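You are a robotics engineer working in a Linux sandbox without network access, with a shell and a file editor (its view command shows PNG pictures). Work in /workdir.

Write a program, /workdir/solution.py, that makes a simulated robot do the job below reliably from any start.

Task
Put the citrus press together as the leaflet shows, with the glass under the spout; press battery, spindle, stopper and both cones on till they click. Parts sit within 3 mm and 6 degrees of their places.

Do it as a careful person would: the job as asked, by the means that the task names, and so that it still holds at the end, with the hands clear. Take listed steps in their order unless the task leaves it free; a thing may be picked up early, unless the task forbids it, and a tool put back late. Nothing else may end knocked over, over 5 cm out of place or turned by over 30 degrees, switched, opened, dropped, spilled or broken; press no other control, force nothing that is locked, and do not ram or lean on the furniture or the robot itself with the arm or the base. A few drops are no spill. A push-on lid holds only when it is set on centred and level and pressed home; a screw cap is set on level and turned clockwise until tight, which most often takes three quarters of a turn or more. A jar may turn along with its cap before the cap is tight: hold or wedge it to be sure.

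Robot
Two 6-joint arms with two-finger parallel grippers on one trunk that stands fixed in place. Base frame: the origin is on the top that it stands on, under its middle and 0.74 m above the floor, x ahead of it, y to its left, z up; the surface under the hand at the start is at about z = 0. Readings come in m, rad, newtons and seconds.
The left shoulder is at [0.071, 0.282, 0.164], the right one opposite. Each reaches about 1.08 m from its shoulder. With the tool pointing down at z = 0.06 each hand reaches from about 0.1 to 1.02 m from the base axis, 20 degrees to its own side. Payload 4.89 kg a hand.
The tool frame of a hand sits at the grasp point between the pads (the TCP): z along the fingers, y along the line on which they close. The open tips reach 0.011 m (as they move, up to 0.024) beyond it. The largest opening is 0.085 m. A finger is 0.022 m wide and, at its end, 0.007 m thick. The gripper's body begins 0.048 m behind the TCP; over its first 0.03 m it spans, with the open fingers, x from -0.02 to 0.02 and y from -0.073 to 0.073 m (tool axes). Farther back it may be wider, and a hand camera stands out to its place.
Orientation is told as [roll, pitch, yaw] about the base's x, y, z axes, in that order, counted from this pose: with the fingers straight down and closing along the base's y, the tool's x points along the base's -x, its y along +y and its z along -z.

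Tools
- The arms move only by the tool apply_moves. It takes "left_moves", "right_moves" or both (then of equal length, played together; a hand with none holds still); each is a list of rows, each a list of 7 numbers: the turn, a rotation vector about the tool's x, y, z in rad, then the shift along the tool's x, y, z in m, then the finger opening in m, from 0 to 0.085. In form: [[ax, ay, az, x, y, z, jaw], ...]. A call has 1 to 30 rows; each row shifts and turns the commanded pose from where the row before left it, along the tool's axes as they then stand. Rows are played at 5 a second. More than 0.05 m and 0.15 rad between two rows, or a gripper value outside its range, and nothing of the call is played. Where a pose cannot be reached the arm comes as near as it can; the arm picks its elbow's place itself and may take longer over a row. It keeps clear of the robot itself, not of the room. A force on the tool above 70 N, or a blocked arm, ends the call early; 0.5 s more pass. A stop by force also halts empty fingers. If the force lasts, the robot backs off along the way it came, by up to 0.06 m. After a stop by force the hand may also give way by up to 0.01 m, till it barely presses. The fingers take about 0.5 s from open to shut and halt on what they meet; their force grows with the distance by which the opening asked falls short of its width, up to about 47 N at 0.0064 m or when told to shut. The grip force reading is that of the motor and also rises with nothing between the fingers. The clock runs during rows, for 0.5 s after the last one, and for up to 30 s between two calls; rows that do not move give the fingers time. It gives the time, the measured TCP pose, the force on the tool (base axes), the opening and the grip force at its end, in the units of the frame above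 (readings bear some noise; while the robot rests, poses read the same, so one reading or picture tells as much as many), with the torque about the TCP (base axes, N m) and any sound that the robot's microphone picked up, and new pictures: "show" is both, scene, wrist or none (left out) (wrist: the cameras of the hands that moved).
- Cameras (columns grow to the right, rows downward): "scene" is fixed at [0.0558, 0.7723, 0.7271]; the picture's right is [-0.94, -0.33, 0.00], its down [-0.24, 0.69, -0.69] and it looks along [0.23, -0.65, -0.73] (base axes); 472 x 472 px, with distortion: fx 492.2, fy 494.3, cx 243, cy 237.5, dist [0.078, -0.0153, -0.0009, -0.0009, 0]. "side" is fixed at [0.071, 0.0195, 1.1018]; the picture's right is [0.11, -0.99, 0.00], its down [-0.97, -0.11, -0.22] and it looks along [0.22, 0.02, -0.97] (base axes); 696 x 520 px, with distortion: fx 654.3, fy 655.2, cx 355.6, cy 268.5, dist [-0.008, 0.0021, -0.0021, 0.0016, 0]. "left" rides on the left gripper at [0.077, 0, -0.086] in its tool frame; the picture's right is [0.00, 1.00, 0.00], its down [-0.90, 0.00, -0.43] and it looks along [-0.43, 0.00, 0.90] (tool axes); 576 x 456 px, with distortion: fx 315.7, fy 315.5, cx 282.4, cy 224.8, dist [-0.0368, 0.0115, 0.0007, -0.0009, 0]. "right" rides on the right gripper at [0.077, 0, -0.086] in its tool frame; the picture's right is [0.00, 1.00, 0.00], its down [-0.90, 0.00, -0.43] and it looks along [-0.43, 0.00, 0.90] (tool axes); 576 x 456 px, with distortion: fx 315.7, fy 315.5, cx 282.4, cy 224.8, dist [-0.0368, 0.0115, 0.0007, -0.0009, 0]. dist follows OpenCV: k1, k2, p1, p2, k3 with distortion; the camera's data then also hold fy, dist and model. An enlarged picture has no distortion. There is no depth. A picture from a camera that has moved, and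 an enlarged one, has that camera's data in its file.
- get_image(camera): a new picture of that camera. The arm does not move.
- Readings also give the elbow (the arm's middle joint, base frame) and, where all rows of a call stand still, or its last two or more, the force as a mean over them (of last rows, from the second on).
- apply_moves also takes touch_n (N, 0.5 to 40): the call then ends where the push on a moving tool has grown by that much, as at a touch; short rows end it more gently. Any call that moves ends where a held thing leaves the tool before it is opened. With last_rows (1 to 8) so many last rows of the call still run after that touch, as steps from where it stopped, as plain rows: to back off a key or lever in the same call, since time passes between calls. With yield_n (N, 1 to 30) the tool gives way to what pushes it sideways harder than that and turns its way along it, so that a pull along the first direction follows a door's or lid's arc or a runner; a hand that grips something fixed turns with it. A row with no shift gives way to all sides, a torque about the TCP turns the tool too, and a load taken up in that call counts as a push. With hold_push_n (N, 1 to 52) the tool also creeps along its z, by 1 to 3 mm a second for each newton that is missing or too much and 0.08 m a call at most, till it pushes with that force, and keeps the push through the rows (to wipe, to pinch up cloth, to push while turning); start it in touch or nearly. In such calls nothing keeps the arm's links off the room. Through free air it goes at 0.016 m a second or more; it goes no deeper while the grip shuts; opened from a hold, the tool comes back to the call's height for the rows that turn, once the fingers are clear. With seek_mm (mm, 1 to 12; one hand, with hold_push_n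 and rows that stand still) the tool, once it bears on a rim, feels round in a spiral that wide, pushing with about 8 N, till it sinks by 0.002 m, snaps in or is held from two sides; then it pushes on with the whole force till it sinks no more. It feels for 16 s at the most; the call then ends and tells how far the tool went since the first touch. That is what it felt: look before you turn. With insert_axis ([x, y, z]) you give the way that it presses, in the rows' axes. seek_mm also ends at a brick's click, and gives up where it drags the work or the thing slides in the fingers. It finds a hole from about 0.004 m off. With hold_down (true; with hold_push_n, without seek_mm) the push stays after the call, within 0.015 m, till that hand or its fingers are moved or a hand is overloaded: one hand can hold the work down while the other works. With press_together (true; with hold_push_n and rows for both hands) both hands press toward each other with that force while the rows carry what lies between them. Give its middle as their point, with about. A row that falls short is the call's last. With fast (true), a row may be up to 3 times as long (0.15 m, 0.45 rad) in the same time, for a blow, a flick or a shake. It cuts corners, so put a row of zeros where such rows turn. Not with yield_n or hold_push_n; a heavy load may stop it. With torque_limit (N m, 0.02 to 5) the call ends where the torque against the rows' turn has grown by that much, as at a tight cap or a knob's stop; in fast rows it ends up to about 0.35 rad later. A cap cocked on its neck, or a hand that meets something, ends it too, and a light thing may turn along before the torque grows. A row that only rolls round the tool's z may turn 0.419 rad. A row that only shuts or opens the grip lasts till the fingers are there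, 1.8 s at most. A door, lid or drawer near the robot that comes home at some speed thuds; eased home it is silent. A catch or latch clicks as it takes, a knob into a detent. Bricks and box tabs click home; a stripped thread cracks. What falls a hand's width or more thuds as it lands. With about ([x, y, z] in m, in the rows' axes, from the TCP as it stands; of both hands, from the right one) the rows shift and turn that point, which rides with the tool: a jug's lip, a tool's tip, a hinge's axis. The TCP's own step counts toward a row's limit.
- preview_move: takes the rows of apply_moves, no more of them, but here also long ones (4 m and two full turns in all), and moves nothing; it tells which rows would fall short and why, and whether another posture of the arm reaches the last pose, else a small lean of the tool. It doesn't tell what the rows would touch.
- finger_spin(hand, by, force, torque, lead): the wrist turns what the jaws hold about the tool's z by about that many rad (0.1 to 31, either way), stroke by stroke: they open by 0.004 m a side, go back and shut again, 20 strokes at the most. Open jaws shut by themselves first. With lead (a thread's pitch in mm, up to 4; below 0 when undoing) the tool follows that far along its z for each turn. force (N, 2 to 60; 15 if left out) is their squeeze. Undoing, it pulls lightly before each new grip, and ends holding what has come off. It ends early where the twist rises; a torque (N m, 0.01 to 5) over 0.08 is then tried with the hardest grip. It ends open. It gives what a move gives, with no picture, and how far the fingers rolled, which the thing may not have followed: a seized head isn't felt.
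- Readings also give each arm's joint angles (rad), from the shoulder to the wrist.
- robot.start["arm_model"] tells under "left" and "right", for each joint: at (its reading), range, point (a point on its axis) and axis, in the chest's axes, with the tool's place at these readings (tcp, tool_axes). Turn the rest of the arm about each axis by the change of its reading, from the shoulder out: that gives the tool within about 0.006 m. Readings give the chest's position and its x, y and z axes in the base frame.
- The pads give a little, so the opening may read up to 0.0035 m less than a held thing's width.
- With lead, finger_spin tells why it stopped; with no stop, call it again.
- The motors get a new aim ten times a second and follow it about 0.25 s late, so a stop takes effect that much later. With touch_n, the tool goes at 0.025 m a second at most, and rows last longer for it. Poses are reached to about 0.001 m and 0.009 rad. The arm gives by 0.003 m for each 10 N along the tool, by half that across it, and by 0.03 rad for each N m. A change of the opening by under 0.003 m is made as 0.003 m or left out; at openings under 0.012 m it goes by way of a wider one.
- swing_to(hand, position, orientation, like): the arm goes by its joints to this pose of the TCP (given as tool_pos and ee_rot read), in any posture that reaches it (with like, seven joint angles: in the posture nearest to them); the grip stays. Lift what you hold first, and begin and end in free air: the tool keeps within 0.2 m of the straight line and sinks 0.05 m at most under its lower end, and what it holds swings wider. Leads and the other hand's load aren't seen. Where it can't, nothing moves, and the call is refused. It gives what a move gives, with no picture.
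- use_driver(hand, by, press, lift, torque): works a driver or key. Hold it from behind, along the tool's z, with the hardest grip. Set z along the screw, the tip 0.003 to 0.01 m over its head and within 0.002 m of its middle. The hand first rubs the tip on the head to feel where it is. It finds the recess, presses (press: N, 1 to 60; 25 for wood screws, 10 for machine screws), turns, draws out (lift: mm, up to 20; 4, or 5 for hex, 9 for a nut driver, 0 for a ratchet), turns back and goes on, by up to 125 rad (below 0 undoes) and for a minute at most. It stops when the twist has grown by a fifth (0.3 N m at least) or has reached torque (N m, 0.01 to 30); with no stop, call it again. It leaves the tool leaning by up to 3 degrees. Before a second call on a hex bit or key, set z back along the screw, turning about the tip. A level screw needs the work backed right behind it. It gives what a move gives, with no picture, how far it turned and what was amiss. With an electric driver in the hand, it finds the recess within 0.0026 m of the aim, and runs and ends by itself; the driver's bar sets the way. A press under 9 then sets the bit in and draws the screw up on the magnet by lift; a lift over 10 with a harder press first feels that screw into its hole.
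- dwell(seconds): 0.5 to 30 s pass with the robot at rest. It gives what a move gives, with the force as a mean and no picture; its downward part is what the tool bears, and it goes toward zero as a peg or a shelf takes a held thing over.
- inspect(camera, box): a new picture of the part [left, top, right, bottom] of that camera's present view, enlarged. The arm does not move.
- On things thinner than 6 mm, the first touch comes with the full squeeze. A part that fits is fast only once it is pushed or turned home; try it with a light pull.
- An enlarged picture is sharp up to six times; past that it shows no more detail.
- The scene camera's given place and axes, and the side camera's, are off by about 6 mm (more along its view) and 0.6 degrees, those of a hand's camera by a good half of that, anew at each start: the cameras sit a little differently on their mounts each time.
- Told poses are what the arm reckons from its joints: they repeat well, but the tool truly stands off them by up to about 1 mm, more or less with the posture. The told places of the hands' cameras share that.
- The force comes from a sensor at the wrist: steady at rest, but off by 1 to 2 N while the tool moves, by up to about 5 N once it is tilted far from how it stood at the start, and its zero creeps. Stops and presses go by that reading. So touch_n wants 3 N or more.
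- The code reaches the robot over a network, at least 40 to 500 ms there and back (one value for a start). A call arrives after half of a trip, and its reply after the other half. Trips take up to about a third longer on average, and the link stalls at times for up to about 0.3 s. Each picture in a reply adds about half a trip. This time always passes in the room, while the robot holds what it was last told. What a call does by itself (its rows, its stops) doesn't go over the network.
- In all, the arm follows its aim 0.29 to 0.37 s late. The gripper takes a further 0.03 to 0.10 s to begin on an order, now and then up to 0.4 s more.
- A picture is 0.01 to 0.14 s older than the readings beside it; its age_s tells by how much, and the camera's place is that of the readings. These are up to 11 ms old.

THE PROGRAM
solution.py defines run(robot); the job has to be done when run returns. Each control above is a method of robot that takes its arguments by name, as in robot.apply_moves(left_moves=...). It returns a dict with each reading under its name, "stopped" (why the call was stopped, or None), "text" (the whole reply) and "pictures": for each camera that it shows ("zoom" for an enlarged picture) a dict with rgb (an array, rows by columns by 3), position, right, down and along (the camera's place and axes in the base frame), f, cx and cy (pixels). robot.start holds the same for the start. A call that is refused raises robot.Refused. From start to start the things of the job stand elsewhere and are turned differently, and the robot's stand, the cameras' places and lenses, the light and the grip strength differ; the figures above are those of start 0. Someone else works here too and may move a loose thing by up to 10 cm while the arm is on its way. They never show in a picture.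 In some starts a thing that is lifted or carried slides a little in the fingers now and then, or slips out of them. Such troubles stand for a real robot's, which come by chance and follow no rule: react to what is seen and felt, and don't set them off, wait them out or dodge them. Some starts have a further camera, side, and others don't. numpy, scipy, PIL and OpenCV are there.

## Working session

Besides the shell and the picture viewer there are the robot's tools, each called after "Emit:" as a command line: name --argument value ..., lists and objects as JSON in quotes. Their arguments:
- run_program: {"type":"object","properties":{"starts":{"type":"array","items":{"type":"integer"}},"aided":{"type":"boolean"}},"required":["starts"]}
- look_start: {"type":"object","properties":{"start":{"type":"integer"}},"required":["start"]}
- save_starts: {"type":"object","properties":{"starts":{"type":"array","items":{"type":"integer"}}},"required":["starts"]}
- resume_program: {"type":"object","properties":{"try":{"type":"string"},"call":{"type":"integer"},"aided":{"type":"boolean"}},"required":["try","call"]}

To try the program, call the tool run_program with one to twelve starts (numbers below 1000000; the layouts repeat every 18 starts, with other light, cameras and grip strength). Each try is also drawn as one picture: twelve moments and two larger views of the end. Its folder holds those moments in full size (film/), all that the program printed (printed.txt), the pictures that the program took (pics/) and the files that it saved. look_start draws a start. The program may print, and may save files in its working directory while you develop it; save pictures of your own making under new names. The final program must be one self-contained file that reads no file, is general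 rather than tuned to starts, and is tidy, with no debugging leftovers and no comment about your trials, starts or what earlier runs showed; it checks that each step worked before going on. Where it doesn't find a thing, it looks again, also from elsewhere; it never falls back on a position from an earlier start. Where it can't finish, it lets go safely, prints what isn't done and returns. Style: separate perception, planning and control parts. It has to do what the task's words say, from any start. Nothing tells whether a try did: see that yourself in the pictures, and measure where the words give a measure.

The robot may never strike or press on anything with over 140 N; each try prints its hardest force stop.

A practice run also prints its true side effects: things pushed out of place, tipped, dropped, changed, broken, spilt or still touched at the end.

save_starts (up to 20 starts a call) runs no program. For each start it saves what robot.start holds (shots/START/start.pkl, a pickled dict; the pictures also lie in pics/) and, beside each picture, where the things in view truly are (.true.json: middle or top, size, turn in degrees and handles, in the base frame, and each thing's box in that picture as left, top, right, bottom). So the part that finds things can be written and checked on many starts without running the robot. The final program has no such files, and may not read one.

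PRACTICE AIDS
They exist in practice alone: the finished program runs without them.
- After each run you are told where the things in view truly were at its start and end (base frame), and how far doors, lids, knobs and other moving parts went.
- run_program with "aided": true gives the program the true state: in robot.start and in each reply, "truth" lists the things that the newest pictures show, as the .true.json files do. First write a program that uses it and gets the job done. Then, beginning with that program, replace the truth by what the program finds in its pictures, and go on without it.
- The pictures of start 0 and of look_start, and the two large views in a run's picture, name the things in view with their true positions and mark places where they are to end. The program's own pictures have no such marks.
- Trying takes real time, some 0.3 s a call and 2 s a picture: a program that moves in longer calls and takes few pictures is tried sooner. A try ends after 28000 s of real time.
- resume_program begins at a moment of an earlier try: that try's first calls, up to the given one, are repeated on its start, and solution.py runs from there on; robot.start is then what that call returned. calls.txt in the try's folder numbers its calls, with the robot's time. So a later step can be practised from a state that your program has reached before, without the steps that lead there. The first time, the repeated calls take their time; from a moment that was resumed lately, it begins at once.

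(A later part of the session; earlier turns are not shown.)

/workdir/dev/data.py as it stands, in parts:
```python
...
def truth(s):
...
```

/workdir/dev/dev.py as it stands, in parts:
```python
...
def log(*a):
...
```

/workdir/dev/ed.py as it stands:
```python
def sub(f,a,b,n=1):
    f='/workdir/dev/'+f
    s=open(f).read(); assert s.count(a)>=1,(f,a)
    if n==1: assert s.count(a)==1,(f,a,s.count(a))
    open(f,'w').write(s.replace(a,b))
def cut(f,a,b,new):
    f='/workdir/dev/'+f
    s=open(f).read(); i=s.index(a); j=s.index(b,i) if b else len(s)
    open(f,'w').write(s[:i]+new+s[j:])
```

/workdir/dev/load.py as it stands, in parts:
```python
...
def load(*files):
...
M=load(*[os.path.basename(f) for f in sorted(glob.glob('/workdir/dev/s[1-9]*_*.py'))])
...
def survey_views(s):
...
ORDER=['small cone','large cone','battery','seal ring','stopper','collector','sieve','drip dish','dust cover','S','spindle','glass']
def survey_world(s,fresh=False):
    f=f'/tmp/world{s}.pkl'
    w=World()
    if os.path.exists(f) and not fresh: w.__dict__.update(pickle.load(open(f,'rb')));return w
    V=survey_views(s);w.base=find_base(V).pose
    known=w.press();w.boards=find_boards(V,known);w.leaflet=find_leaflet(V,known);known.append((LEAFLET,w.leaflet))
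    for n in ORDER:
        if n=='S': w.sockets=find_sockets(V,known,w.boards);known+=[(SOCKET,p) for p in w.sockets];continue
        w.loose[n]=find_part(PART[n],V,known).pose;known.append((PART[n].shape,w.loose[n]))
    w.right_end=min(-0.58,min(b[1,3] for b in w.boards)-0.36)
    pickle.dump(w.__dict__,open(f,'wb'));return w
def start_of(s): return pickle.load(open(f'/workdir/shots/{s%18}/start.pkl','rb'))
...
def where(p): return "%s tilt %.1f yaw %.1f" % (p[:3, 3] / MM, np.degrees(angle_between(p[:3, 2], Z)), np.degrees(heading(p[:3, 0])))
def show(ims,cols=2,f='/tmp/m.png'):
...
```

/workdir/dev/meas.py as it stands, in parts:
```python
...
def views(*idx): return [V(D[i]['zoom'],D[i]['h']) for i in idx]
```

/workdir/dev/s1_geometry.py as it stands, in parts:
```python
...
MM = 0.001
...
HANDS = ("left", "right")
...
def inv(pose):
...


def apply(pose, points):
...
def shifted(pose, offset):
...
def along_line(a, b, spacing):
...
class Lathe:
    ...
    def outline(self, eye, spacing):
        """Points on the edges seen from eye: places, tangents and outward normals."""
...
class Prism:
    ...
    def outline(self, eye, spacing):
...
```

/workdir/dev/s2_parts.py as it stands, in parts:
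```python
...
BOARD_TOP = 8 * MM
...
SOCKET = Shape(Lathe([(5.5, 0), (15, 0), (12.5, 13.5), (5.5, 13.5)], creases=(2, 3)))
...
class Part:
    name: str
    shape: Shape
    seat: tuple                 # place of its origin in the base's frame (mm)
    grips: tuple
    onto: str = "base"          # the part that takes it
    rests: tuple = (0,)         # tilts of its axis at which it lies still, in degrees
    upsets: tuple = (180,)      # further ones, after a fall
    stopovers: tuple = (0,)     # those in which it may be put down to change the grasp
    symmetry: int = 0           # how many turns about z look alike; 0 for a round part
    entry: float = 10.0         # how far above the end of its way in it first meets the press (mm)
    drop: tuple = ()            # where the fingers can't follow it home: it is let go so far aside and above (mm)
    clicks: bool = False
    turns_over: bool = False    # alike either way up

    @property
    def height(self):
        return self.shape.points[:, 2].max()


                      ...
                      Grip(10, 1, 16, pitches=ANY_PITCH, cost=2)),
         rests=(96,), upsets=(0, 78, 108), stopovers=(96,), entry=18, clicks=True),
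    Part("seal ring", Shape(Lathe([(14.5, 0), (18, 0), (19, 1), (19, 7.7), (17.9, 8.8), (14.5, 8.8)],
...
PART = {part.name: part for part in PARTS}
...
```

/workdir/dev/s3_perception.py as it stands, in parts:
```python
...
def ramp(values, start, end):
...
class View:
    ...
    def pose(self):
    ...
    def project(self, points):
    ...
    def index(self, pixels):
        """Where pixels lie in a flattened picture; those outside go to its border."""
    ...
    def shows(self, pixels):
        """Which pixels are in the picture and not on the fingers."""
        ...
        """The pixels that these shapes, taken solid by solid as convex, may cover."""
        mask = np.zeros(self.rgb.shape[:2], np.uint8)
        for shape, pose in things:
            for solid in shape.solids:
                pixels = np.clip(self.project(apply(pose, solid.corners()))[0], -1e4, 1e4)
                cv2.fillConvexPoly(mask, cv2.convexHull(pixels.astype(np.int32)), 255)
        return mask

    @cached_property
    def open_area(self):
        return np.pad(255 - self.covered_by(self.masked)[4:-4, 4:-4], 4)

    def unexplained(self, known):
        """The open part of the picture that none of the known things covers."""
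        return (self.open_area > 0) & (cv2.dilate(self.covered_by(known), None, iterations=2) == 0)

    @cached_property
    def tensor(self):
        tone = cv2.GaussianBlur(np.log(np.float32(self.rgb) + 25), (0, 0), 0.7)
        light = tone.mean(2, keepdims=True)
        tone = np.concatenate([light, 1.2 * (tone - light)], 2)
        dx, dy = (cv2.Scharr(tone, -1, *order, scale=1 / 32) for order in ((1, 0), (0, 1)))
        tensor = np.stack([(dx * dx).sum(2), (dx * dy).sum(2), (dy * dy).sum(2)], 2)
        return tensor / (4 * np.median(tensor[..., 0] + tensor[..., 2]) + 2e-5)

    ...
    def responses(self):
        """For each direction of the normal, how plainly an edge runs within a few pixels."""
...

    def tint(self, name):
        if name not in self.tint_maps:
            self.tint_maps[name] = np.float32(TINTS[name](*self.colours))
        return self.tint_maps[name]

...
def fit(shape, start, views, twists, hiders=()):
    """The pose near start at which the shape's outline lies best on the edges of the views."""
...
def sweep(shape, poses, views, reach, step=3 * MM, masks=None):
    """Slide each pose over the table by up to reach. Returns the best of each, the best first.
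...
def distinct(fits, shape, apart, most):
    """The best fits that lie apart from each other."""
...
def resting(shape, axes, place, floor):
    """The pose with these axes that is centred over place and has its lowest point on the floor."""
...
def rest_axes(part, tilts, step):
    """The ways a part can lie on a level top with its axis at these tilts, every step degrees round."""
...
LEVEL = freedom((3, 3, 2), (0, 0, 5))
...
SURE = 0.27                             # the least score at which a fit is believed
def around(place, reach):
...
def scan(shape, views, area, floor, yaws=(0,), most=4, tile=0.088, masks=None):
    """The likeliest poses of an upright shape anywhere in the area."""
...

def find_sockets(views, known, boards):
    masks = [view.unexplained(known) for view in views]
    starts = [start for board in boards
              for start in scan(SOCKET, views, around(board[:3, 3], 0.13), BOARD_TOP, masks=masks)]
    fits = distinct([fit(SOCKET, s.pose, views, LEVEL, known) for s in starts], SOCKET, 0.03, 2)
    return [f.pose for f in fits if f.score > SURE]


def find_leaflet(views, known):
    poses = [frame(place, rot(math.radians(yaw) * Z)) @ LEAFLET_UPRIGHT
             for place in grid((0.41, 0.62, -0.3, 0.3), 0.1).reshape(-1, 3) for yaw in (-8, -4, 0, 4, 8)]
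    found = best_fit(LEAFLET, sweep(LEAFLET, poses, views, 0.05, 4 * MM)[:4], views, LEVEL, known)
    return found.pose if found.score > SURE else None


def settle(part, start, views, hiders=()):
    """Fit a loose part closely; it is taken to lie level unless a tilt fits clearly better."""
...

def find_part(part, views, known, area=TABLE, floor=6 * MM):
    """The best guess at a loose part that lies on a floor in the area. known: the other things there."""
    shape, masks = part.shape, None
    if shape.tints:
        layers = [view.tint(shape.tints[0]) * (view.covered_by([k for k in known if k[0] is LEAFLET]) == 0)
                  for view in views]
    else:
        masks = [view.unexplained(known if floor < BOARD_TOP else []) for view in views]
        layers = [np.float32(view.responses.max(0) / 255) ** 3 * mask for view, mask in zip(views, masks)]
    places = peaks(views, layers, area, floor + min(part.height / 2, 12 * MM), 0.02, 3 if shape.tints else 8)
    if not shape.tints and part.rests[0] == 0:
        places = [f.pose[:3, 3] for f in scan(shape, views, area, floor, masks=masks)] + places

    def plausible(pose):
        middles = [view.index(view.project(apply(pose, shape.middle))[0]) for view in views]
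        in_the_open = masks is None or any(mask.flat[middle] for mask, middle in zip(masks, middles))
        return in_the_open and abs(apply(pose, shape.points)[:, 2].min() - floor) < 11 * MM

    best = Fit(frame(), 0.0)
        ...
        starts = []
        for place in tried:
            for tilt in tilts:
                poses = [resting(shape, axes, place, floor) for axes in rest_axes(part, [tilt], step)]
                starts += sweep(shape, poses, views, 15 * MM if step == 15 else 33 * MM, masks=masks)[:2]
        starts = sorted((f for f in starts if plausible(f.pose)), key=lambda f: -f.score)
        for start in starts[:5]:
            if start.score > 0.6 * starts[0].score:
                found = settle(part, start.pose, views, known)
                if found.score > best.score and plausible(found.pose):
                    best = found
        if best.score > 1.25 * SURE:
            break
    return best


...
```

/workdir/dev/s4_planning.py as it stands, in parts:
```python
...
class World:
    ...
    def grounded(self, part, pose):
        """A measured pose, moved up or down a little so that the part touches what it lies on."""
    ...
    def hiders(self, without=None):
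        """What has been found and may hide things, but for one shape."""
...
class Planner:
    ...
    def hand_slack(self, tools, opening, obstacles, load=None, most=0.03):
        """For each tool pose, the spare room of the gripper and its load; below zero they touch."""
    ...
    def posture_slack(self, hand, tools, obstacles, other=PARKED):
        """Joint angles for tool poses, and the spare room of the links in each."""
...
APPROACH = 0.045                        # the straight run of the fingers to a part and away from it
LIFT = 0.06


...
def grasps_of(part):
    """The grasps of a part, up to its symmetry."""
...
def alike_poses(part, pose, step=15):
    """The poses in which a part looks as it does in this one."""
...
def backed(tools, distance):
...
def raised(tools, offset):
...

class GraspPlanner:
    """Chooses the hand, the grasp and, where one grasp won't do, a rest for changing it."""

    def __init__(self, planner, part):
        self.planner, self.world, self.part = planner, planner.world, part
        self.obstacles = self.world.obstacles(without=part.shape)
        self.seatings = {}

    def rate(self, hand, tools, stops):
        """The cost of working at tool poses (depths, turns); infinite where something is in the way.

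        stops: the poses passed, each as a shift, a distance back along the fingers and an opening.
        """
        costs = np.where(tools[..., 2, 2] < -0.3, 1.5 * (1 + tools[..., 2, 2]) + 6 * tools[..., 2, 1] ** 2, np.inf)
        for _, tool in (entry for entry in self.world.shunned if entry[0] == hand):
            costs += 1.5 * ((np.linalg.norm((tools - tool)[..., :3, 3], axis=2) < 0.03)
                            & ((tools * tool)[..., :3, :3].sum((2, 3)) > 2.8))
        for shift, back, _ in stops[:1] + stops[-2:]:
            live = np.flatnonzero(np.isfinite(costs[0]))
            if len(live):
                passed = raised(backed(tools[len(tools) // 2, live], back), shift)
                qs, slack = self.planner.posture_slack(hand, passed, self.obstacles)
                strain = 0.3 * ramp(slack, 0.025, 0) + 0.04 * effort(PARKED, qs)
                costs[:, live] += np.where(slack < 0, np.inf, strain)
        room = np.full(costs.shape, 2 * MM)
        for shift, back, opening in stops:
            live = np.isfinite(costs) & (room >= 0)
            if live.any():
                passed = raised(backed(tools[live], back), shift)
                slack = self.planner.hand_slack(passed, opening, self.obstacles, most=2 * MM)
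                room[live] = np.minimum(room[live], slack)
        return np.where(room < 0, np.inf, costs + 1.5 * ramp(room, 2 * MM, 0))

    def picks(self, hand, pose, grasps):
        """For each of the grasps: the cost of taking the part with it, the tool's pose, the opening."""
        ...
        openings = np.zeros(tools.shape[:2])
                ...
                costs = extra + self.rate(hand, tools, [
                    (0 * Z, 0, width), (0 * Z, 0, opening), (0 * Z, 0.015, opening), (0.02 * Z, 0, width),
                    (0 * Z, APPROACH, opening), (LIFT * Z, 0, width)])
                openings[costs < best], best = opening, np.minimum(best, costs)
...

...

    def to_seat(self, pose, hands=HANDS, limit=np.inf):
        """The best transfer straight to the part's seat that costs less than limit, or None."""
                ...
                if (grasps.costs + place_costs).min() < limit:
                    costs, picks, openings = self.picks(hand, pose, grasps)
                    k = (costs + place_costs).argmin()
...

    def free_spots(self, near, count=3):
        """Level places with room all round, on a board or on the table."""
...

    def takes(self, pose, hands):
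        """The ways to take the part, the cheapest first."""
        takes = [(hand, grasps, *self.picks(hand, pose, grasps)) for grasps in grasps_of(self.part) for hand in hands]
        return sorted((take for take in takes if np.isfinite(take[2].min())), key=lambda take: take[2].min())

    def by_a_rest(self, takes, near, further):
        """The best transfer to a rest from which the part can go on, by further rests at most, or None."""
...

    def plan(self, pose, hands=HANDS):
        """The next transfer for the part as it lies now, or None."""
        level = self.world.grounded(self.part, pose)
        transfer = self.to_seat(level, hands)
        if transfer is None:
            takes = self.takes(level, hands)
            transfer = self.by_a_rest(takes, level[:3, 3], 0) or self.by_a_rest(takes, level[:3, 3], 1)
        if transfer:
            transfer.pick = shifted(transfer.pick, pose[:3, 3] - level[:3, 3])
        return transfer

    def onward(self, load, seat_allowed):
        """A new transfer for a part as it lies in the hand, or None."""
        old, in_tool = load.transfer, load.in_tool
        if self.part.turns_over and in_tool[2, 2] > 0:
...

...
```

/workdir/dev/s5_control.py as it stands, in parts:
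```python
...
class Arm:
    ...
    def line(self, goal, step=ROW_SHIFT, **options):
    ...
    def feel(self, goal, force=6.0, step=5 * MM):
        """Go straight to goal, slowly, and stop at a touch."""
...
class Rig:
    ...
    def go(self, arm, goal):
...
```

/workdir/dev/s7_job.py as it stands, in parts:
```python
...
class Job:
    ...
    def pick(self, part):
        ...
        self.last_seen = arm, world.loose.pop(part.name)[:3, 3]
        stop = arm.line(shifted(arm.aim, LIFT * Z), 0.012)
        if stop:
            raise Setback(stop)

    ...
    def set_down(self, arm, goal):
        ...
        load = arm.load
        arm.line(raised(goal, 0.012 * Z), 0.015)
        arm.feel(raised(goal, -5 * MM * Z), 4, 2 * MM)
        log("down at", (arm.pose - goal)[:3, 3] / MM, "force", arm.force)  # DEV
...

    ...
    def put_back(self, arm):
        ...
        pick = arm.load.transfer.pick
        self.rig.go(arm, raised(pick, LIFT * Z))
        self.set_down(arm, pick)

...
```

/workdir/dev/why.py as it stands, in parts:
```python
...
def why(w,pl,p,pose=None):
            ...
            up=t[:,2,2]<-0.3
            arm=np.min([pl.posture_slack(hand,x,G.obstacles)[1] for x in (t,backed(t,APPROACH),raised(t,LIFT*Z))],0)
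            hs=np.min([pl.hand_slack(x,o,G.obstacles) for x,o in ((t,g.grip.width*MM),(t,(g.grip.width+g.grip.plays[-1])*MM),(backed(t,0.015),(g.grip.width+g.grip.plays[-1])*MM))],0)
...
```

View /tmp/m.png

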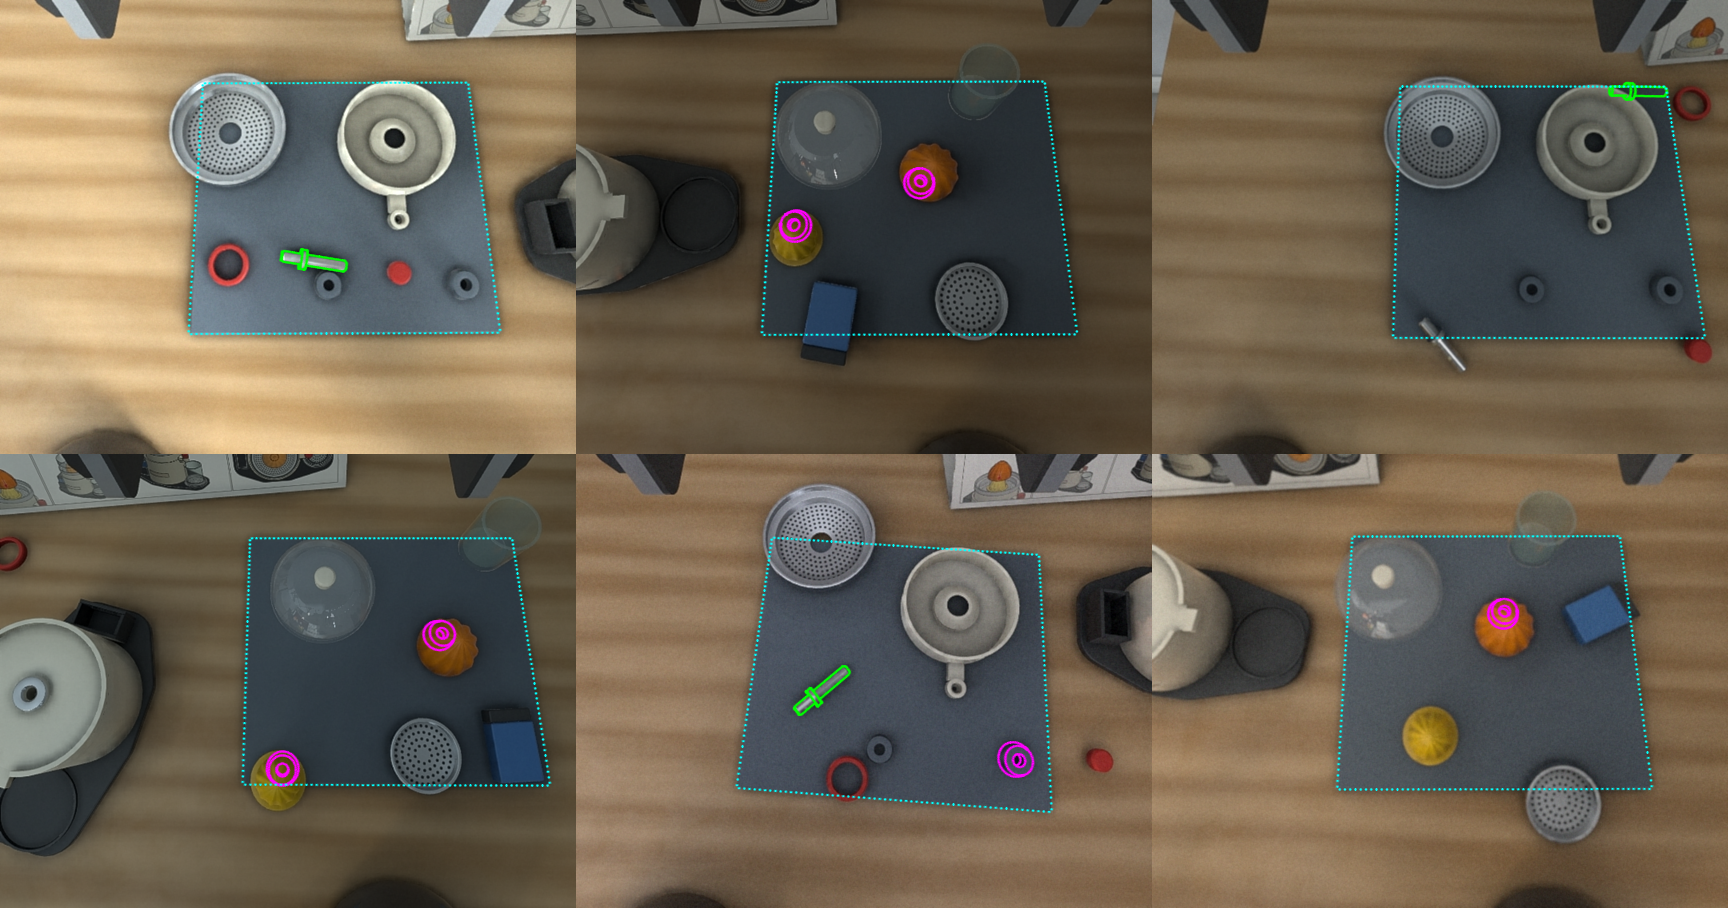

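```bash
cd /workdir/dev && python3 - <<'EOF'
from ed import *
cut('s3_perception.py','def find_sockets','def find_leaflet','''def in_the_open(shape, pose, views, masks):
    """The share of a shape that lies in the masks of the views, in the view where that is greatest."""
    points = apply(pose, shape.points)
    return max(mask.flat[view.index(view.project(points)[0])].mean() for view, mask in zip(views, masks))


def find_sockets(views, known, boards):
    masks = [view.unexplained(known) for view in views]
    starts = [start for board in boards
              for start in scan(SOCKET, views, around(board[:3, 3], 0.13), BOARD_TOP, most=6, masks=masks)]
    fits = [fit(SOCKET, start.pose, views, LEVEL) for start in starts]
    fits = [f for f in fits if f.score > SURE and in_the_open(SOCKET, f.pose, views, masks) > 0.8]
    return [f.pose for f in distinct(fits, SOCKET, 0.03, 2)]


''')
sub('s3_perception.py','''        middles = [view.index(view.project(apply(pose, shape.middle))[0]) for view in views]
        in_the_open = masks is None or any(mask.flat[middle] for mask, middle in zip(masks, middles))
        return in_the_open and abs(apply(pose, shape.points)[:, 2].min() - floor) < 11 * MM
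''','''        return (abs(apply(pose, shape.points)[:, 2].min() - floor) < 11 * MM
                and (masks is None or in_the_open(shape, pose, views, masks) > 0.6))
''')
sub('load.py','w.loose[n]=find_part(PART[n],V,known).pose;','f=find_part(PART[n],V,known);w.loose[n]=f.pose;SC[n]=round(f.score*100);')
sub('load.py','def survey_world','SC={}\ndef survey_world')
sub('load.py',"    f=f'/tmp/world{s}.pkl'","    fn=f'/tmp/world{s}.pkl'")
sub('load.py',"os.path.exists(f) and not fresh: w.__dict__.update(pickle.load(open(f,'rb')))","os.path.exists(fn) and not fresh: w.__dict__.update(pickle.load(open(fn,'rb')))")
sub('load.py',"pickle.dump(w.__dict__,open(f,'wb'))","pickle.dump(w.__dict__,open(fn,'wb'))")
EOF
cat > t4.py <<'EOF'
from load import *
for s in map(int,sys.argv[1:]):
    t0=time.time();w=survey_world(s,True);T=truth(s);b=max(w.boards,key=lambda b:b[1,3])
    print(s,sorted((apply(inv(b),x[:3,3])[:2]/MM).round().tolist() for x in w.sockets),*SC.values(),[n for n,p in w.loose.items() if np.abs(apply(p,PART[n].shape.middle)-T[n]['centre']).max()>0.006],round(time.time()-t0),flush=True)
EOF
(time ./r t4.py 18 19 20 21 22 23 24 25 26 > /tmp/o1.txt 2>&1 & ./r t4.py 27 28 29 30 31 32 33 34 35 > /tmp/o2.txt 2>&1; wait); cat /tmp/o1.txt /tmp/o2.txt
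```

```text
18 [[-82.0, -112.0], [-81.0, 15.0]] 57 69 57 57 73 73 69 63 41 41 51 [] 30
19 [[-82.0, -112.0]] 61 61 53 60 72 72 72 63 36 30 51 [] 37
20 [[-82.0, -112.0], [-82.0, 16.0]] 70 68 58 61 78 72 66 62 42 32 45 [] 39
21 [[-82.0, -112.0], [-82.0, 15.0]] 64 67 63 60 80 67 60 60 49 39 53 [] 34
22 [[-82.0, -112.0], [-82.0, 16.0]] 65 76 57 58 77 72 68 55 46 30 31 [] 52
23 [[-82.0, -112.0], [-80.0, 16.0]] 63 68 56 71 67 74 65 63 52 25 52 ['spindle'] 39
24 [[-82.0, -113.0], [-82.0, 14.0]] 61 75 40 57 75 67 65 50 47 30 45 [] 40
25 [[-82.0, -112.0], [-81.0, 15.0]] 60 65 58 70 75 76 70 60 40 32 43 [] 42
26 [[-82.0, -112.0], [-81.0, 15.0]] 53 60 49 64 67 70 67 55 36 38 37 [] 33
27 [[-83.0, 15.0], [-82.0, -112.0]] 63 68 55 65 59 73 63 56 44 34 44 [] 31
28 [[-82.0, -112.0], [-81.0, 15.0]] 59 63 49 62 71 71 61 49 33 26 34 [] 45
29 [[-83.0, 15.0], [-82.0, -113.0]] 54 57 45 65 66 70 66 63 43 30 44 [] 39
30 [[-82.0, -112.0], [-82.0, 15.0]] 58 58 55 57 69 67 68 60 51 26 51 [] 40
31 [[-82.0, -112.0]] 62 64 42 44 38 61 62 62 40 28 48 [] 40
32 [[-82.0, -112.0], [-81.0, 14.0]] 60 66 55 69 79 80 71 64 48 35 66 [] 32
33 [[-83.0, 16.0], [-82.0, -112.0]] 62 64 55 54 65 67 62 56 43 35 41 [] 34
34 [[-82.0, -112.0], [-82.0, 16.0]] 64 65 57 70 79 76 65 64 43 36 41 [] 33
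35 [[-82.0, -112.0], [-81.0, 16.0]] 50 68 54 72 75 76 71 63 49 37 57 [] 33
real	5m44.937s
user	5m41.075s
sys	0m0.348s
```

```bash
cd /workdir/dev && cat > /tmp/b.py <<'EOF'
from load import *
ims=[];p=PART['spindle']
for s in (23,28,30,22):
    w=survey_world(s);V=survey_views(s);T=truth(s)['spindle'];known=w.hiders(p.shape)
    st=sweep(p.shape,[resting(p.shape,a,np.array(T['centre']),z) for a in rest_axes(p,[96,108,84],10) for z in (0,0.006)],V,0.006)
    fs=[settle(p,x.pose,V,known) for x in st[:4]];f=max(fs,key=lambda f:f.score)
    print(s,T['centre'],[round(x.score,2) for x in st[:4]],[round(x.score,2) for x in fs],where(f.pose),apply(f.pose,p.shape.middle))
    mid=apply(f.pose,p.shape.middle);k=0
    for v in V:
        if v.shows(v.project(mid)[0][None])[0] and k<4:
            k+=1;c=v.project(mid)[0];im=cv2.resize(cv2.getRectSubPix(v.rgb,(90,90),tuple(map(float,c))),(360,360),interpolation=cv2.INTER_CUBIC)
            for q in v.outline(p.shape,f.pose,0.002).pixels: cv2.circle(im,tuple(np.int32((q-c)*4+179.5)),1,(0,255,0),-1)
            ims.append(im)
    ims+=[0*ims[0]]*(4-k)
show(ims,4)
EOF
./r /tmp/b.py
```

```text
23 [0.211, 0.255, 0.014] [np.float64(0.43), np.float64(0.39), np.float64(0.37), np.float64(0.37)] [0.23, 0.23, 0.23, 0.23] [231.93 274.42  22.43] tilt 105.9 yaw 36.3 [0.21 0.25 0.01]
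28 [0.307, 0.299, 0.016] [np.float64(0.41), np.float64(0.41), np.float64(0.41), np.float64(0.41)] [0.26, 0.26, 0.26, 0.22] [287.   321.61  19.64] tilt 96.0 yaw 127.3 [0.31 0.3  0.02]
30 [0.213, 0.184, 0.014] [np.float64(0.43), np.float64(0.39), np.float64(0.37), np.float64(0.37)] [0.26, 0.26, 0.26, 0.23] [238.21 168.38  25.92] tilt 107.8 yaw -29.5 [0.21 0.18 0.02]
22 [0.447, 0.031, 0.008] [np.float64(0.46), np.float64(0.45), np.float64(0.43), np.float64(0.42)] [0.3, 0.3, 0.3, 0.3] [470.13  52.35  12.11] tilt 96.0 yaw 61.1 [0.45 0.03 0.01]
```

View /tmp/m.png

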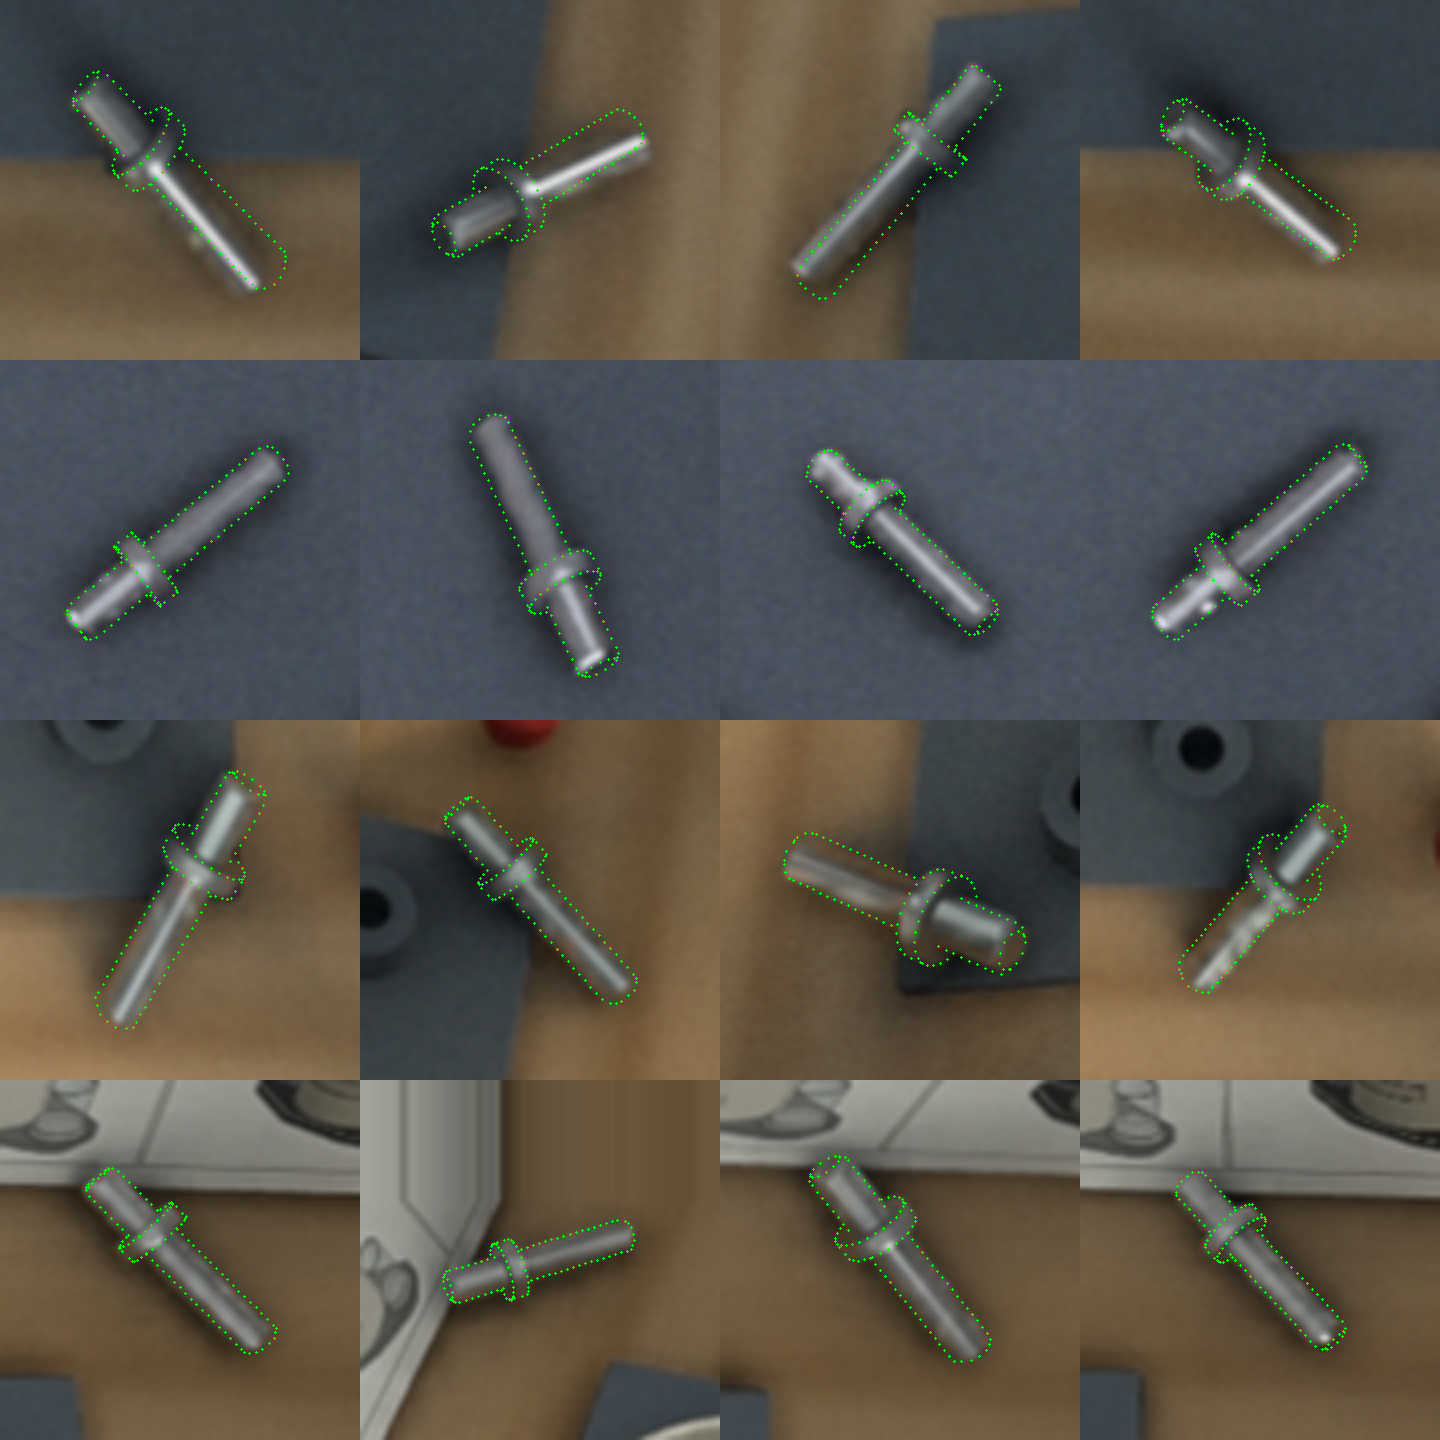

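```bash
cd /workdir/dev && python3 - <<'EOF'
from ed import *
sub('s3_perception.py','''    def tint(self, name):''','''    @cached_property
    def gleam(self):
        """How much each pixel lies on a narrow streak that is whiter than what lies beside it."""
        size = int(np.clip(0.016 * self.focal * -self.pose[2, 2] / self.pose[2, 3], 7, 61))
        blue = np.log(cv2.GaussianBlur(np.float32(self.rgb[..., 2]), (0, 0), size / 16) + 6)
        disc = cv2.getStructuringElement(cv2.MORPH_ELLIPSE, (size, size))
        return cv2.dilate(ramp(cv2.morphologyEx(blue, cv2.MORPH_TOPHAT, disc), 0.1, 0.35), np.ones((size // 4,) * 2))

    def tint(self, name):''')
sub('s3_perception.py','''        layers = [np.float32(view.responses.max(0) / 255) ** 3 * mask for view, mask in zip(views, masks)]
''','''        layers = [np.float32(view.gleam if part.shiny else (view.responses.max(0) / 255) ** 3) * mask
                  for view, mask in zip(views, masks)]
''')
sub('s3_perception.py','''                and (masks is None or in_the_open(shape, pose, views, masks) > 0.6))
''','''                and (masks is None or in_the_open(shape, pose, views, masks) > 0.6)
                and (not part.shiny or gleams(apply(pose, along_line(0 * Z, part.height * Z, 3 * MM)), views, masks)))
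''')
sub('s3_perception.py','''def find_part(''','''def gleams(points, views, masks):
    """Whether most of these points gleam, as far as they lie in the masks of the views."""
    indices = [view.index(view.project(points)[0]) for view in views]
    values = np.concatenate([view.gleam.flat[k][mask.flat[k]] for view, mask, k in zip(views, masks, indices)])
    log("gleam", values.mean())  # DEV
    return values.sum() > 0.6 * len(values)


def find_part(''')
sub('s2_parts.py','''    turns_over: bool''','''    shiny: bool = False         # from afar it shows by its highlight rather than by its outline
    turns_over: bool''')
sub('s2_parts.py','stopovers=(96,), entry=18, clicks=True)','stopovers=(96,), entry=18, clicks=True, shiny=True)')
EOF
cat > /tmp/b.py <<'EOF'
from load import *
p=PART['spindle'];G=[];M.log=lambda *a:G.append(round(a[1]*100))
for s in map(int,sys.argv[1:]):
    w=survey_world(s);V=survey_views(s);T=truth(s)['spindle'];g=w.loose.pop('glass');known=w.hiders(p.shape);G.clear();t0=time.time()
    f=find_part(p,V,known);e=np.abs(apply(f.pose,p.shape.middle)-T['centre']).max()
    print(s,round(f.score,2),round(e*1000,1),'last',G[-1],'hist',np.histogram(G,[0,20,40,50,60,70,80,101])[0],round(time.time()-t0),flush=True)
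    w.loose['glass']=g;w.loose['spindle']=f.pose;pickle.dump(w.__dict__,open(f'/tmp/world{s}.pkl','wb'))
EOF
(./r /tmp/b.py 18 19 20 21 22 23 24 25 26 > /tmp/o1.txt 2>&1 & ./r /tmp/b.py 27 28 29 30 31 32 33 34 35 > /tmp/o2.txt 2>&1; wait); cat /tmp/o1.txt /tmp/o2.txt
```

```text
18 0.41 1.5 last 99 hist [2 0 0 0 1 0 2] 2
19 0.3 0.4 last 100 hist [21 11  1  2  2  3  6] 5
20 0.32 1.2 last 13 hist [33  8  1  0  3  1  6] 7
21 0.39 0.9 last 100 hist [9 2 0 0 0 0 3] 2
22 0.3 0.8 last 100 hist [11  0  0  1  1  4  9] 4
23 0.23 2.1 last 14 hist [25  6  1  4  2  2  3] 4
24 0.3 0.9 last 97 hist [25  5  0  4  2  0  8] 5
25 0.32 1.0 last 16 hist [11  3  1  3  1  0  4] 3
26 0.38 1.0 last 100 hist [2 0 0 0 0 1 2] 1
27 0.35 1.7 last 100 hist [6 0 0 0 0 0 4] 2
28 0.26 1.0 last 1 hist [33  0  0  1  3  1  7] 5
29 0.3 0.3 last 21 hist [9 2 3 1 2 3 3] 4
30 0.26 2.3 last 16 hist [41  4  3  4  0  0  4] 5
31 0.28 0.7 last 15 hist [8 6 2 4 5 5 4] 5
32 0.35 0.8 last 99 hist [4 0 0 0 0 1 3] 2
33 0.35 1.1 last 100 hist [6 0 0 0 1 0 2] 2
34 0.36 1.4 last 100 hist [4 0 0 0 0 1 3] 2
35 0.37 0.7 last 100 hist [8 0 0 0 0 0 3] 2
```

```bash
cd /workdir/dev && python3 - <<'EOF'
from ed import *
sub('s3_perception.py','''    log("gleam", values.mean())  # DEV
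''','')
sub('s3_perception.py','''                found = settle(part, start.pose, views, known)
''','''                found = settle(part, start.pose, views, known)
                found.score += 0.1 * part.shiny
''')
f='s4_planning.py'
sub(f,'''LIFT = 0.06
''','''RISE = 0.022                            # how far a part is first lifted straight up
LIFT = 0.06
''')
sub(f,'''class GraspPlanner:''','''def lifted(tools):
    """Where a hand has come clear with what it took at these poses."""
    return raised(backed(tools, APPROACH), RISE * Z)


class GraspPlanner:''')
sub(f,'''        self.seatings = {}

    def rate(self, hand, tools, stops):
        """The cost of working at tool poses (depths, turns); infinite where something is in the way.

        stops: the poses passed, each as a shift, a distance back along the fingers and an opening.
        """''','''        self.seatings = {}

    def rate(self, hand, tools, stops, leeway=0.0):
        """The cost of working at tool poses (depths, turns); infinite where something is in the way.

        stops: the poses passed, each as a shift, a distance back along the fingers and an opening.
        leeway: how much of the usual margins may be given up.
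        """''')
sub(f,'''                costs[:, live] += np.where(slack < 0, np.inf, strain)
''','''                costs[:, live] += np.where(slack < -3 * leeway, np.inf, strain)
''')
sub(f,'np.isfinite(costs) & (room >= 0)','np.isfinite(costs) & (room >= -leeway)')
sub(f,'''np.where(room < 0, np.inf, costs + 1.5 * ramp(room, 2 * MM, 0))''','''np.where(room < -leeway, np.inf, costs + 1.5 * ramp(room, 2 * MM, 0) - 3 * np.minimum(room, 0) / MM)''')
sub(f,'def picks(self, hand, pose, grasps):','def picks(self, hand, pose, grasps, leeway=0.0):')
sub(f,'''(0 * Z, 0.015, opening), (0.02 * Z, 0, width),
                    (0 * Z, APPROACH, opening), (LIFT * Z, 0, width)])''','''(0 * Z, 0.015, opening), (RISE * Z, 0, width),
                    (0 * Z, APPROACH, opening), (RISE * Z, APPROACH, width)], leeway)''')
sub(f,'def to_seat(self, pose, hands=HANDS, limit=np.inf):','def to_seat(self, pose, hands=HANDS, limit=np.inf, leeway=0.0):')
sub(f,'costs, picks, openings = self.picks(hand, pose, grasps)','costs, picks, openings = self.picks(hand, pose, grasps, leeway)')
sub(f,'''    def takes(self, pose, hands):
        """The ways to take the part, the cheapest first."""
        takes = [(hand, grasps, *self.picks(hand, pose, grasps)) for grasps in grasps_of(self.part) for hand in hands]
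''','''    def takes(self, pose, hands, leeway=0.0):
        """The ways to take the part, the cheapest first."""
        takes = [(hand, grasps, *self.picks(hand, pose, grasps, leeway))
                 for grasps in grasps_of(self.part) for hand in hands]
''')
cut(f,'    def plan(self','    def onward','''    def plan(self, pose, hands=HANDS):
        """The next transfer for the part as it lies now, or None. hands: in the order preferred."""
        level = self.world.grounded(self.part, pose)
        for leeway in (0.0, 2 * MM):
            transfer = self.to_seat(level, hands, leeway=leeway)
            if transfer is None:
                takes = self.takes(level, hands, leeway)
                transfer = self.by_a_rest(takes, level[:3, 3], 0) or self.by_a_rest(takes, level[:3, 3], 1)
            if transfer:
                transfer.pick = shifted(transfer.pick, pose[:3, 3] - level[:3, 3])
                return transfer
        return None

''')
sub(f,' hands: in the order preferred.','')
f='s7_job.py'
sub(f,'''        stop = arm.line(shifted(arm.aim, LIFT * Z), 0.012)
''','''        stop = arm.line(raised(grasp, RISE * Z), 0.008) or arm.line(lifted(grasp), 0.015)
''')
sub(f,'''        self.rig.go(arm, raised(pick, LIFT * Z))
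        self.set_down''','''        self.rig.go(arm, lifted(pick))
        self.set_down''')
sub(f,'arm.line(raised(goal, 0.012 * Z), 0.015)','arm.line(raised(goal, RISE * Z), 0.015)')
sub(f,"arm.feel(raised(goal, -5 * MM * Z), 4, 2 * MM)","arm.feel(raised(goal, -5 * MM * Z), 4, 3 * MM)")
EOF
(time ./r t2.py 18 19 20 21 22 23 24 25 26 > /tmp/o1.txt 2>&1 & ./r t2.py 27 28 29 30 31 32 33 34 35 > /tmp/o2.txt 2>&1; wait); cat /tmp/o1.txt /tmp/o2.txt
```

```text
18 bat r9.0 40/40>r4.3 20/70>r0.8 10/10 (39s)|dri r2.9 8/8 |spi r11.6 15/4>r7.8 26/70 (23s)|sea l6.9 28/48>r3.2 0/0n |
19 bat NONE |dri r2.8 0/0 |spi l11.1 15/4>r6.6 46/50 (21s)|
20 bat r4.7 19/70 |dri l3.2 7/7 |spi l10.8 3/4>r7.8 26/70 (23s)|sea l2.7 15/7n |
21 bat l6.7 20/20>r4.9 19/70 (10s)|dri l3.4 8/7 |spi l17.6 36/34n>l8.2 26/70 (21s)|sea l2.8 0/0n |
22 bat r7.6 30/30>r5.0 40/50 (9s)|dri l3.8 8/7 |spi l8.0 26/70 (7s)|sea l6.8 37/56>l3.2 0/0n |
23 bat r4.0 39/50 |dri r4.4 16/15 |spi l6.9 35/70 (6s)|sea r3.1 0/0n |
24 dri r6.5 11/24>r3.1 8/7 (4s)|spi l6.8 26/70 (7s)|sea l5.3 28/48>r2.5 0/0n (4s)|
25 bat r3.3 40/50>r0.7 10/10 (7s)|dri l3.2 7/7 |spi l14.0 36/34>l7.9 26/70 (23s)|sea l2.1 0/0n |
26 bat r4.4 49/40 |dri r2.8 0/0 |spi l11.0 24/23>r6.9 26/70 (14s)|sea r3.4 0/0n |
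27 bat r2.9 30/59>r0.7 10/10 (8s)|dri l6.7 8/24>r3.3 8/7 (4s)|spi r7.1 25/70 (7s)|sea r2.3 0/0n |sto l13.6 29/60>r5.9 29/59 (28s)|
28 bat r4.7 30/59 |dri r6.9 20/32>r3.2 8/8 (5s)|spi l6.2 46/50 (7s)|sea r2.7 0/0n |
29 dri l3.4 8/7 |spi l6.4 45/50 (6s)|sea r2.5 0/0n |
30 bat r9.4 0/0>r7.7 39/50 (13s)|dri r2.9 7/8 |spi r11.8 2/14>l7.8 26/70 (22s)|sea l6.9 27/48>r3.2 0/0n |
31 bat r3.9 40/50 |dri r3.1 7/7 |spi l9.8 3/4>r7.8 26/70 (19s)|sea l6.7 28/48>l3.2 0/0n |sto l8.4 20/70>l2.9 19/70>r1.1 0/0 (16s)|
32 bat l8.2 0/0>l6.9 59/29n (11s)|dri l3.9 7/7 |spi r7.2 26/70n (7s)|sea l2.3 0/0n |sma r2.8 12/24 |
33 bat r4.5 39/50 |dri l3.8 7/7 |spi r13.6 25/70n (12s)|sea l2.9 16/7n |
34 bat r7.2 19/70n>r0.6 10/10 (9s)|dri l3.4 8/7 |spi r6.5 25/70 (7s)|sea r2.7 0/0n |
35 bat r7.3 0/0>r5.3 39/50 (11s)|dri l3.9 8/8 |spi l6.5 26/70 (7s)|sea l2.2 0/0n |
real	6m34.381s
user	6m28.472s
sys	0m1.542s
```

```bash
cd /workdir/dev && sed -i 's/raised(t,LIFT\*Z))/lifted(t))/' why.py && ./r why.py 19:bat 21:spi 25:spi 34:bat 27:sto; cat > /tmp/c.py <<'EOF'
from load import *
s=19;w=survey_world(s);pl=Planner(w,start_of(s));p=PART['battery'];G=GraspPlanner(pl,p);lv=w.grounded(p,w.loose[p.name])
for lw in (0,0.002):
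  T=G.takes(lv,HANDS,lw);print(len(T),[(t[0],t[1].grip.width,t[1].grip.low,np.degrees(np.arccos(1-t[1].lean)).round(),t[2].min().round(1),t[3][t[2].argmin()][:3,2]) for t in T])
print(G.free_spots(lv[:3,3]))
EOF
./r /tmp/c.py
```

```text
19 battery [ 173.61 -326.26   11.24] tilt 81.7 yaw -12.3
  near: [('board', 2), ('drip dish', 48)]
   left 884 arm ok 0 best hand None | hand ok 502 best arm [-25.87   0.24  40.    70.    12.52] | both 0
   right 884 arm ok 0 best hand None | hand ok 502 best arm [-13.83   5.35  40.    40.    41.85] | both 0
21 spindle [284.68 265.17  20.01] tilt 96.0 yaw 96.7
  near: [('board', 1), ('socket', 6), ('seal ring', 32), ('stopper', 38), ('collector', 46)]
   left 2598 arm ok 1307 best hand [ 30.     0.02  10.   130.    36.57] | hand ok 13 best arm [ 30.     0.02  10.   130.    36.57] | both 2
   right 2598 arm ok 760 best hand [ 30.    -1.53  10.   110.    20.21] | hand ok 13 best arm [-19.08   0.02  10.   130.    36.57] | both 0
25 spindle [196.62 217.67  20.26] tilt 96.0 yaw -164.5
  near: [('board', 2), ('socket', 2), ('seal ring', 46)]
   left 2598 arm ok 1188 best hand [ 11.68   6.98  10.   130.    36.57] | hand ok 96 best arm [ 11.68   6.98  10.   130.    36.57] | both 10
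   right 2598 arm ok 695 best hand [30.   -2.13 10.   70.   29.89] | hand ok 96 best arm [-48.07   0.39  10.   110.    20.21] | both 0
34 battery [ 318.4  -473.     18.47] tilt 90.0 yaw 41.2
  near: [('board', 2), ('large cone', 8), ('drip dish', 41)]
   left 840 arm ok 280 best hand [30.    6.99 40.   80.   10.  ] | hand ok 268 best arm [30.    0.09 40.   70.   20.  ] | both 64
   right 840 arm ok 404 best hand [30.    7.48 40.   90.    0.  ] | hand ok 268 best arm [30.    0.09 40.   70.   20.  ] | both 136
27 stopper [424.16  25.78  24.12] tilt 180.0 yaw 180.0
  near: [('board', 27)]
   left 2424 arm ok 1387 best hand [ 30.    5.6  20.  180.    0. ] | hand ok 333 best arm [ 30.     0.87  20.   160.    20.  ] | both 316
   right 2424 arm ok 1329 best hand [ 30.    5.6  20.  180.    0. ] | hand ok 333 best arm [ 30.     0.87  20.   160.    20.  ] | both 316
0 []
0 []
[array([ 0.31, -0.47,  0.  ]), array([ 0.39, -0.47,  0.  ]), array([ 0.47, -0.47,  0.  ])]
```

```bash
cd /workdir/dev && cat > /tmp/c.py <<'EOF'
from load import *
s=19;w=survey_world(s);pl=Planner(w,start_of(s));p=PART['battery'];G=GraspPlanner(pl,p);lv=w.grounded(p,w.loose[p.name]);print(w.right_end,where(lv),[where(b) for b in w.boards])
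seen=set()
for g in grasps_of(p):
    if g.grip.width!=40: continue
    for ts in (alike_poses(p,lv)@g.tools[:,None]).transpose(1,0,2,3):
        t=ts[len(ts)//2]
        if t[2,2]>-0.25 or t[2,2]<-0.8 or t[0,2]>0.1 or t[2,0]<0 or (g.grip.low,t[2,2].round(2)) in seen: continue
        seen.add((g.grip.low,t[2,2].round(2)))
        print(g.grip.low,t[:3,2],'arm',[(1000*pl.posture_slack('right',x,G.obstacles)[1]).round() for x in (t,backed(t,APPROACH),lifted(t))],'hand',(1000*pl.hand_slack(ts,0.049,G.obstacles)).round(),g.costs.round(1))
EOF
./r /tmp/c.py
```

```text
-0.6175786963975357 [ 173.61 -326.26   11.48] tilt 81.7 yaw -12.3 ['[338.38 301.99  -1.96] tilt 0.0 yaw 2.5', '[ 339.53 -257.58   -1.37] tilt 0.0 yaw -2.0']
42 [-0.7   0.64 -0.31] arm [array([-55.]), array([-83.]), array([-83.])] hand [0. 1. 1. 2. 2. 2. 3. 3. 4. 4. 4.] [0.  0.  0.1 0.1 0.1 0.3 0.7 1.2 1.5 1.9 2.4]
42 [-0.64  0.61 -0.47] arm [array([-33.]), array([-60.]), array([-60.])] hand [-1. -1.  0.  1.  2.  2.  3.  4.  5.  5.  5.] [0.  0.  0.1 0.1 0.1 0.2 0.5 0.9 1.4 1.8 2.2]
42 [-0.56  0.55 -0.62] arm [array([-8.]), array([-32.]), array([-32.])] hand [-2. -1. -0.  1.  2.  3.  4.  5.  5.  6.  6.] [0.  0.  0.1 0.1 0.1 0.2 0.3 0.8 1.2 1.7 2.1]
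42 [-0.46  0.48 -0.74] arm [array([-18.]), array([0.]), array([0.])] hand [-2. -1. -0.  1.  2.  3.  4.  6.  7.  7.  7.] [0.  0.  0.1 0.1 0.1 0.2 0.2 0.8 1.2 1.8 2.2]
21 [-0.7   0.64 -0.31] arm [array([-43.]), array([-71.]), array([-71.])] hand [-2. -1. -1. -0.  0.  1.  1.  2.] [1.1 1.1 1.3 1.7 2.2 2.5 2.9 3.4]
21 [-0.64  0.61 -0.47] arm [array([-21.]), array([-48.]), array([-48.])] hand [-2. -1. -1.  0.  1.  2.  2.  3.] [1.1 1.1 1.2 1.5 1.9 2.4 2.8 3.2]
21 [-0.56  0.55 -0.62] arm [array([-10.]), array([-20.]), array([-20.])] hand [-0.  1.  1.  2.  3.  4.] [1.2 1.3 1.8 2.2 2.7 3.1]
21 [-0.46  0.48 -0.74] arm [array([-36.]), array([-6.]), array([1.])] hand [-2. -1.  0.  1.  3.  4.  5.  6.] [1.1 1.1 1.2 1.2 1.8 2.2 2.8 3.2]
```

```bash
cd /workdir; ls shots/1/pics runs/004_start19 | head -40; python3 - <<'EOF'
from PIL import Image
import glob
M=Image.new('RGB',(6*300,3*300))
for s in range(18):
    f=glob.glob(f'/workdir/shots/{s}/pics/*scene.png')[0];im=Image.open(f).convert('RGB');im.thumbnail((300,300));M.paste(im,(s%6*300,s//6*300))
M.save('/tmp/m.png')
EOF
```

```text
runs/004_start19:
calls.txt
film
film.png
pics
printed.txt
solution.py
survey.pkl

shots/1/pics:
000_left.json
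000_left.png
000_left.true.json
000_right.json
000_right.png
000_right.true.json
000_scene.json
000_scene.png
000_scene.true.json
000_side.json
000_side.png
000_side.true.json
```

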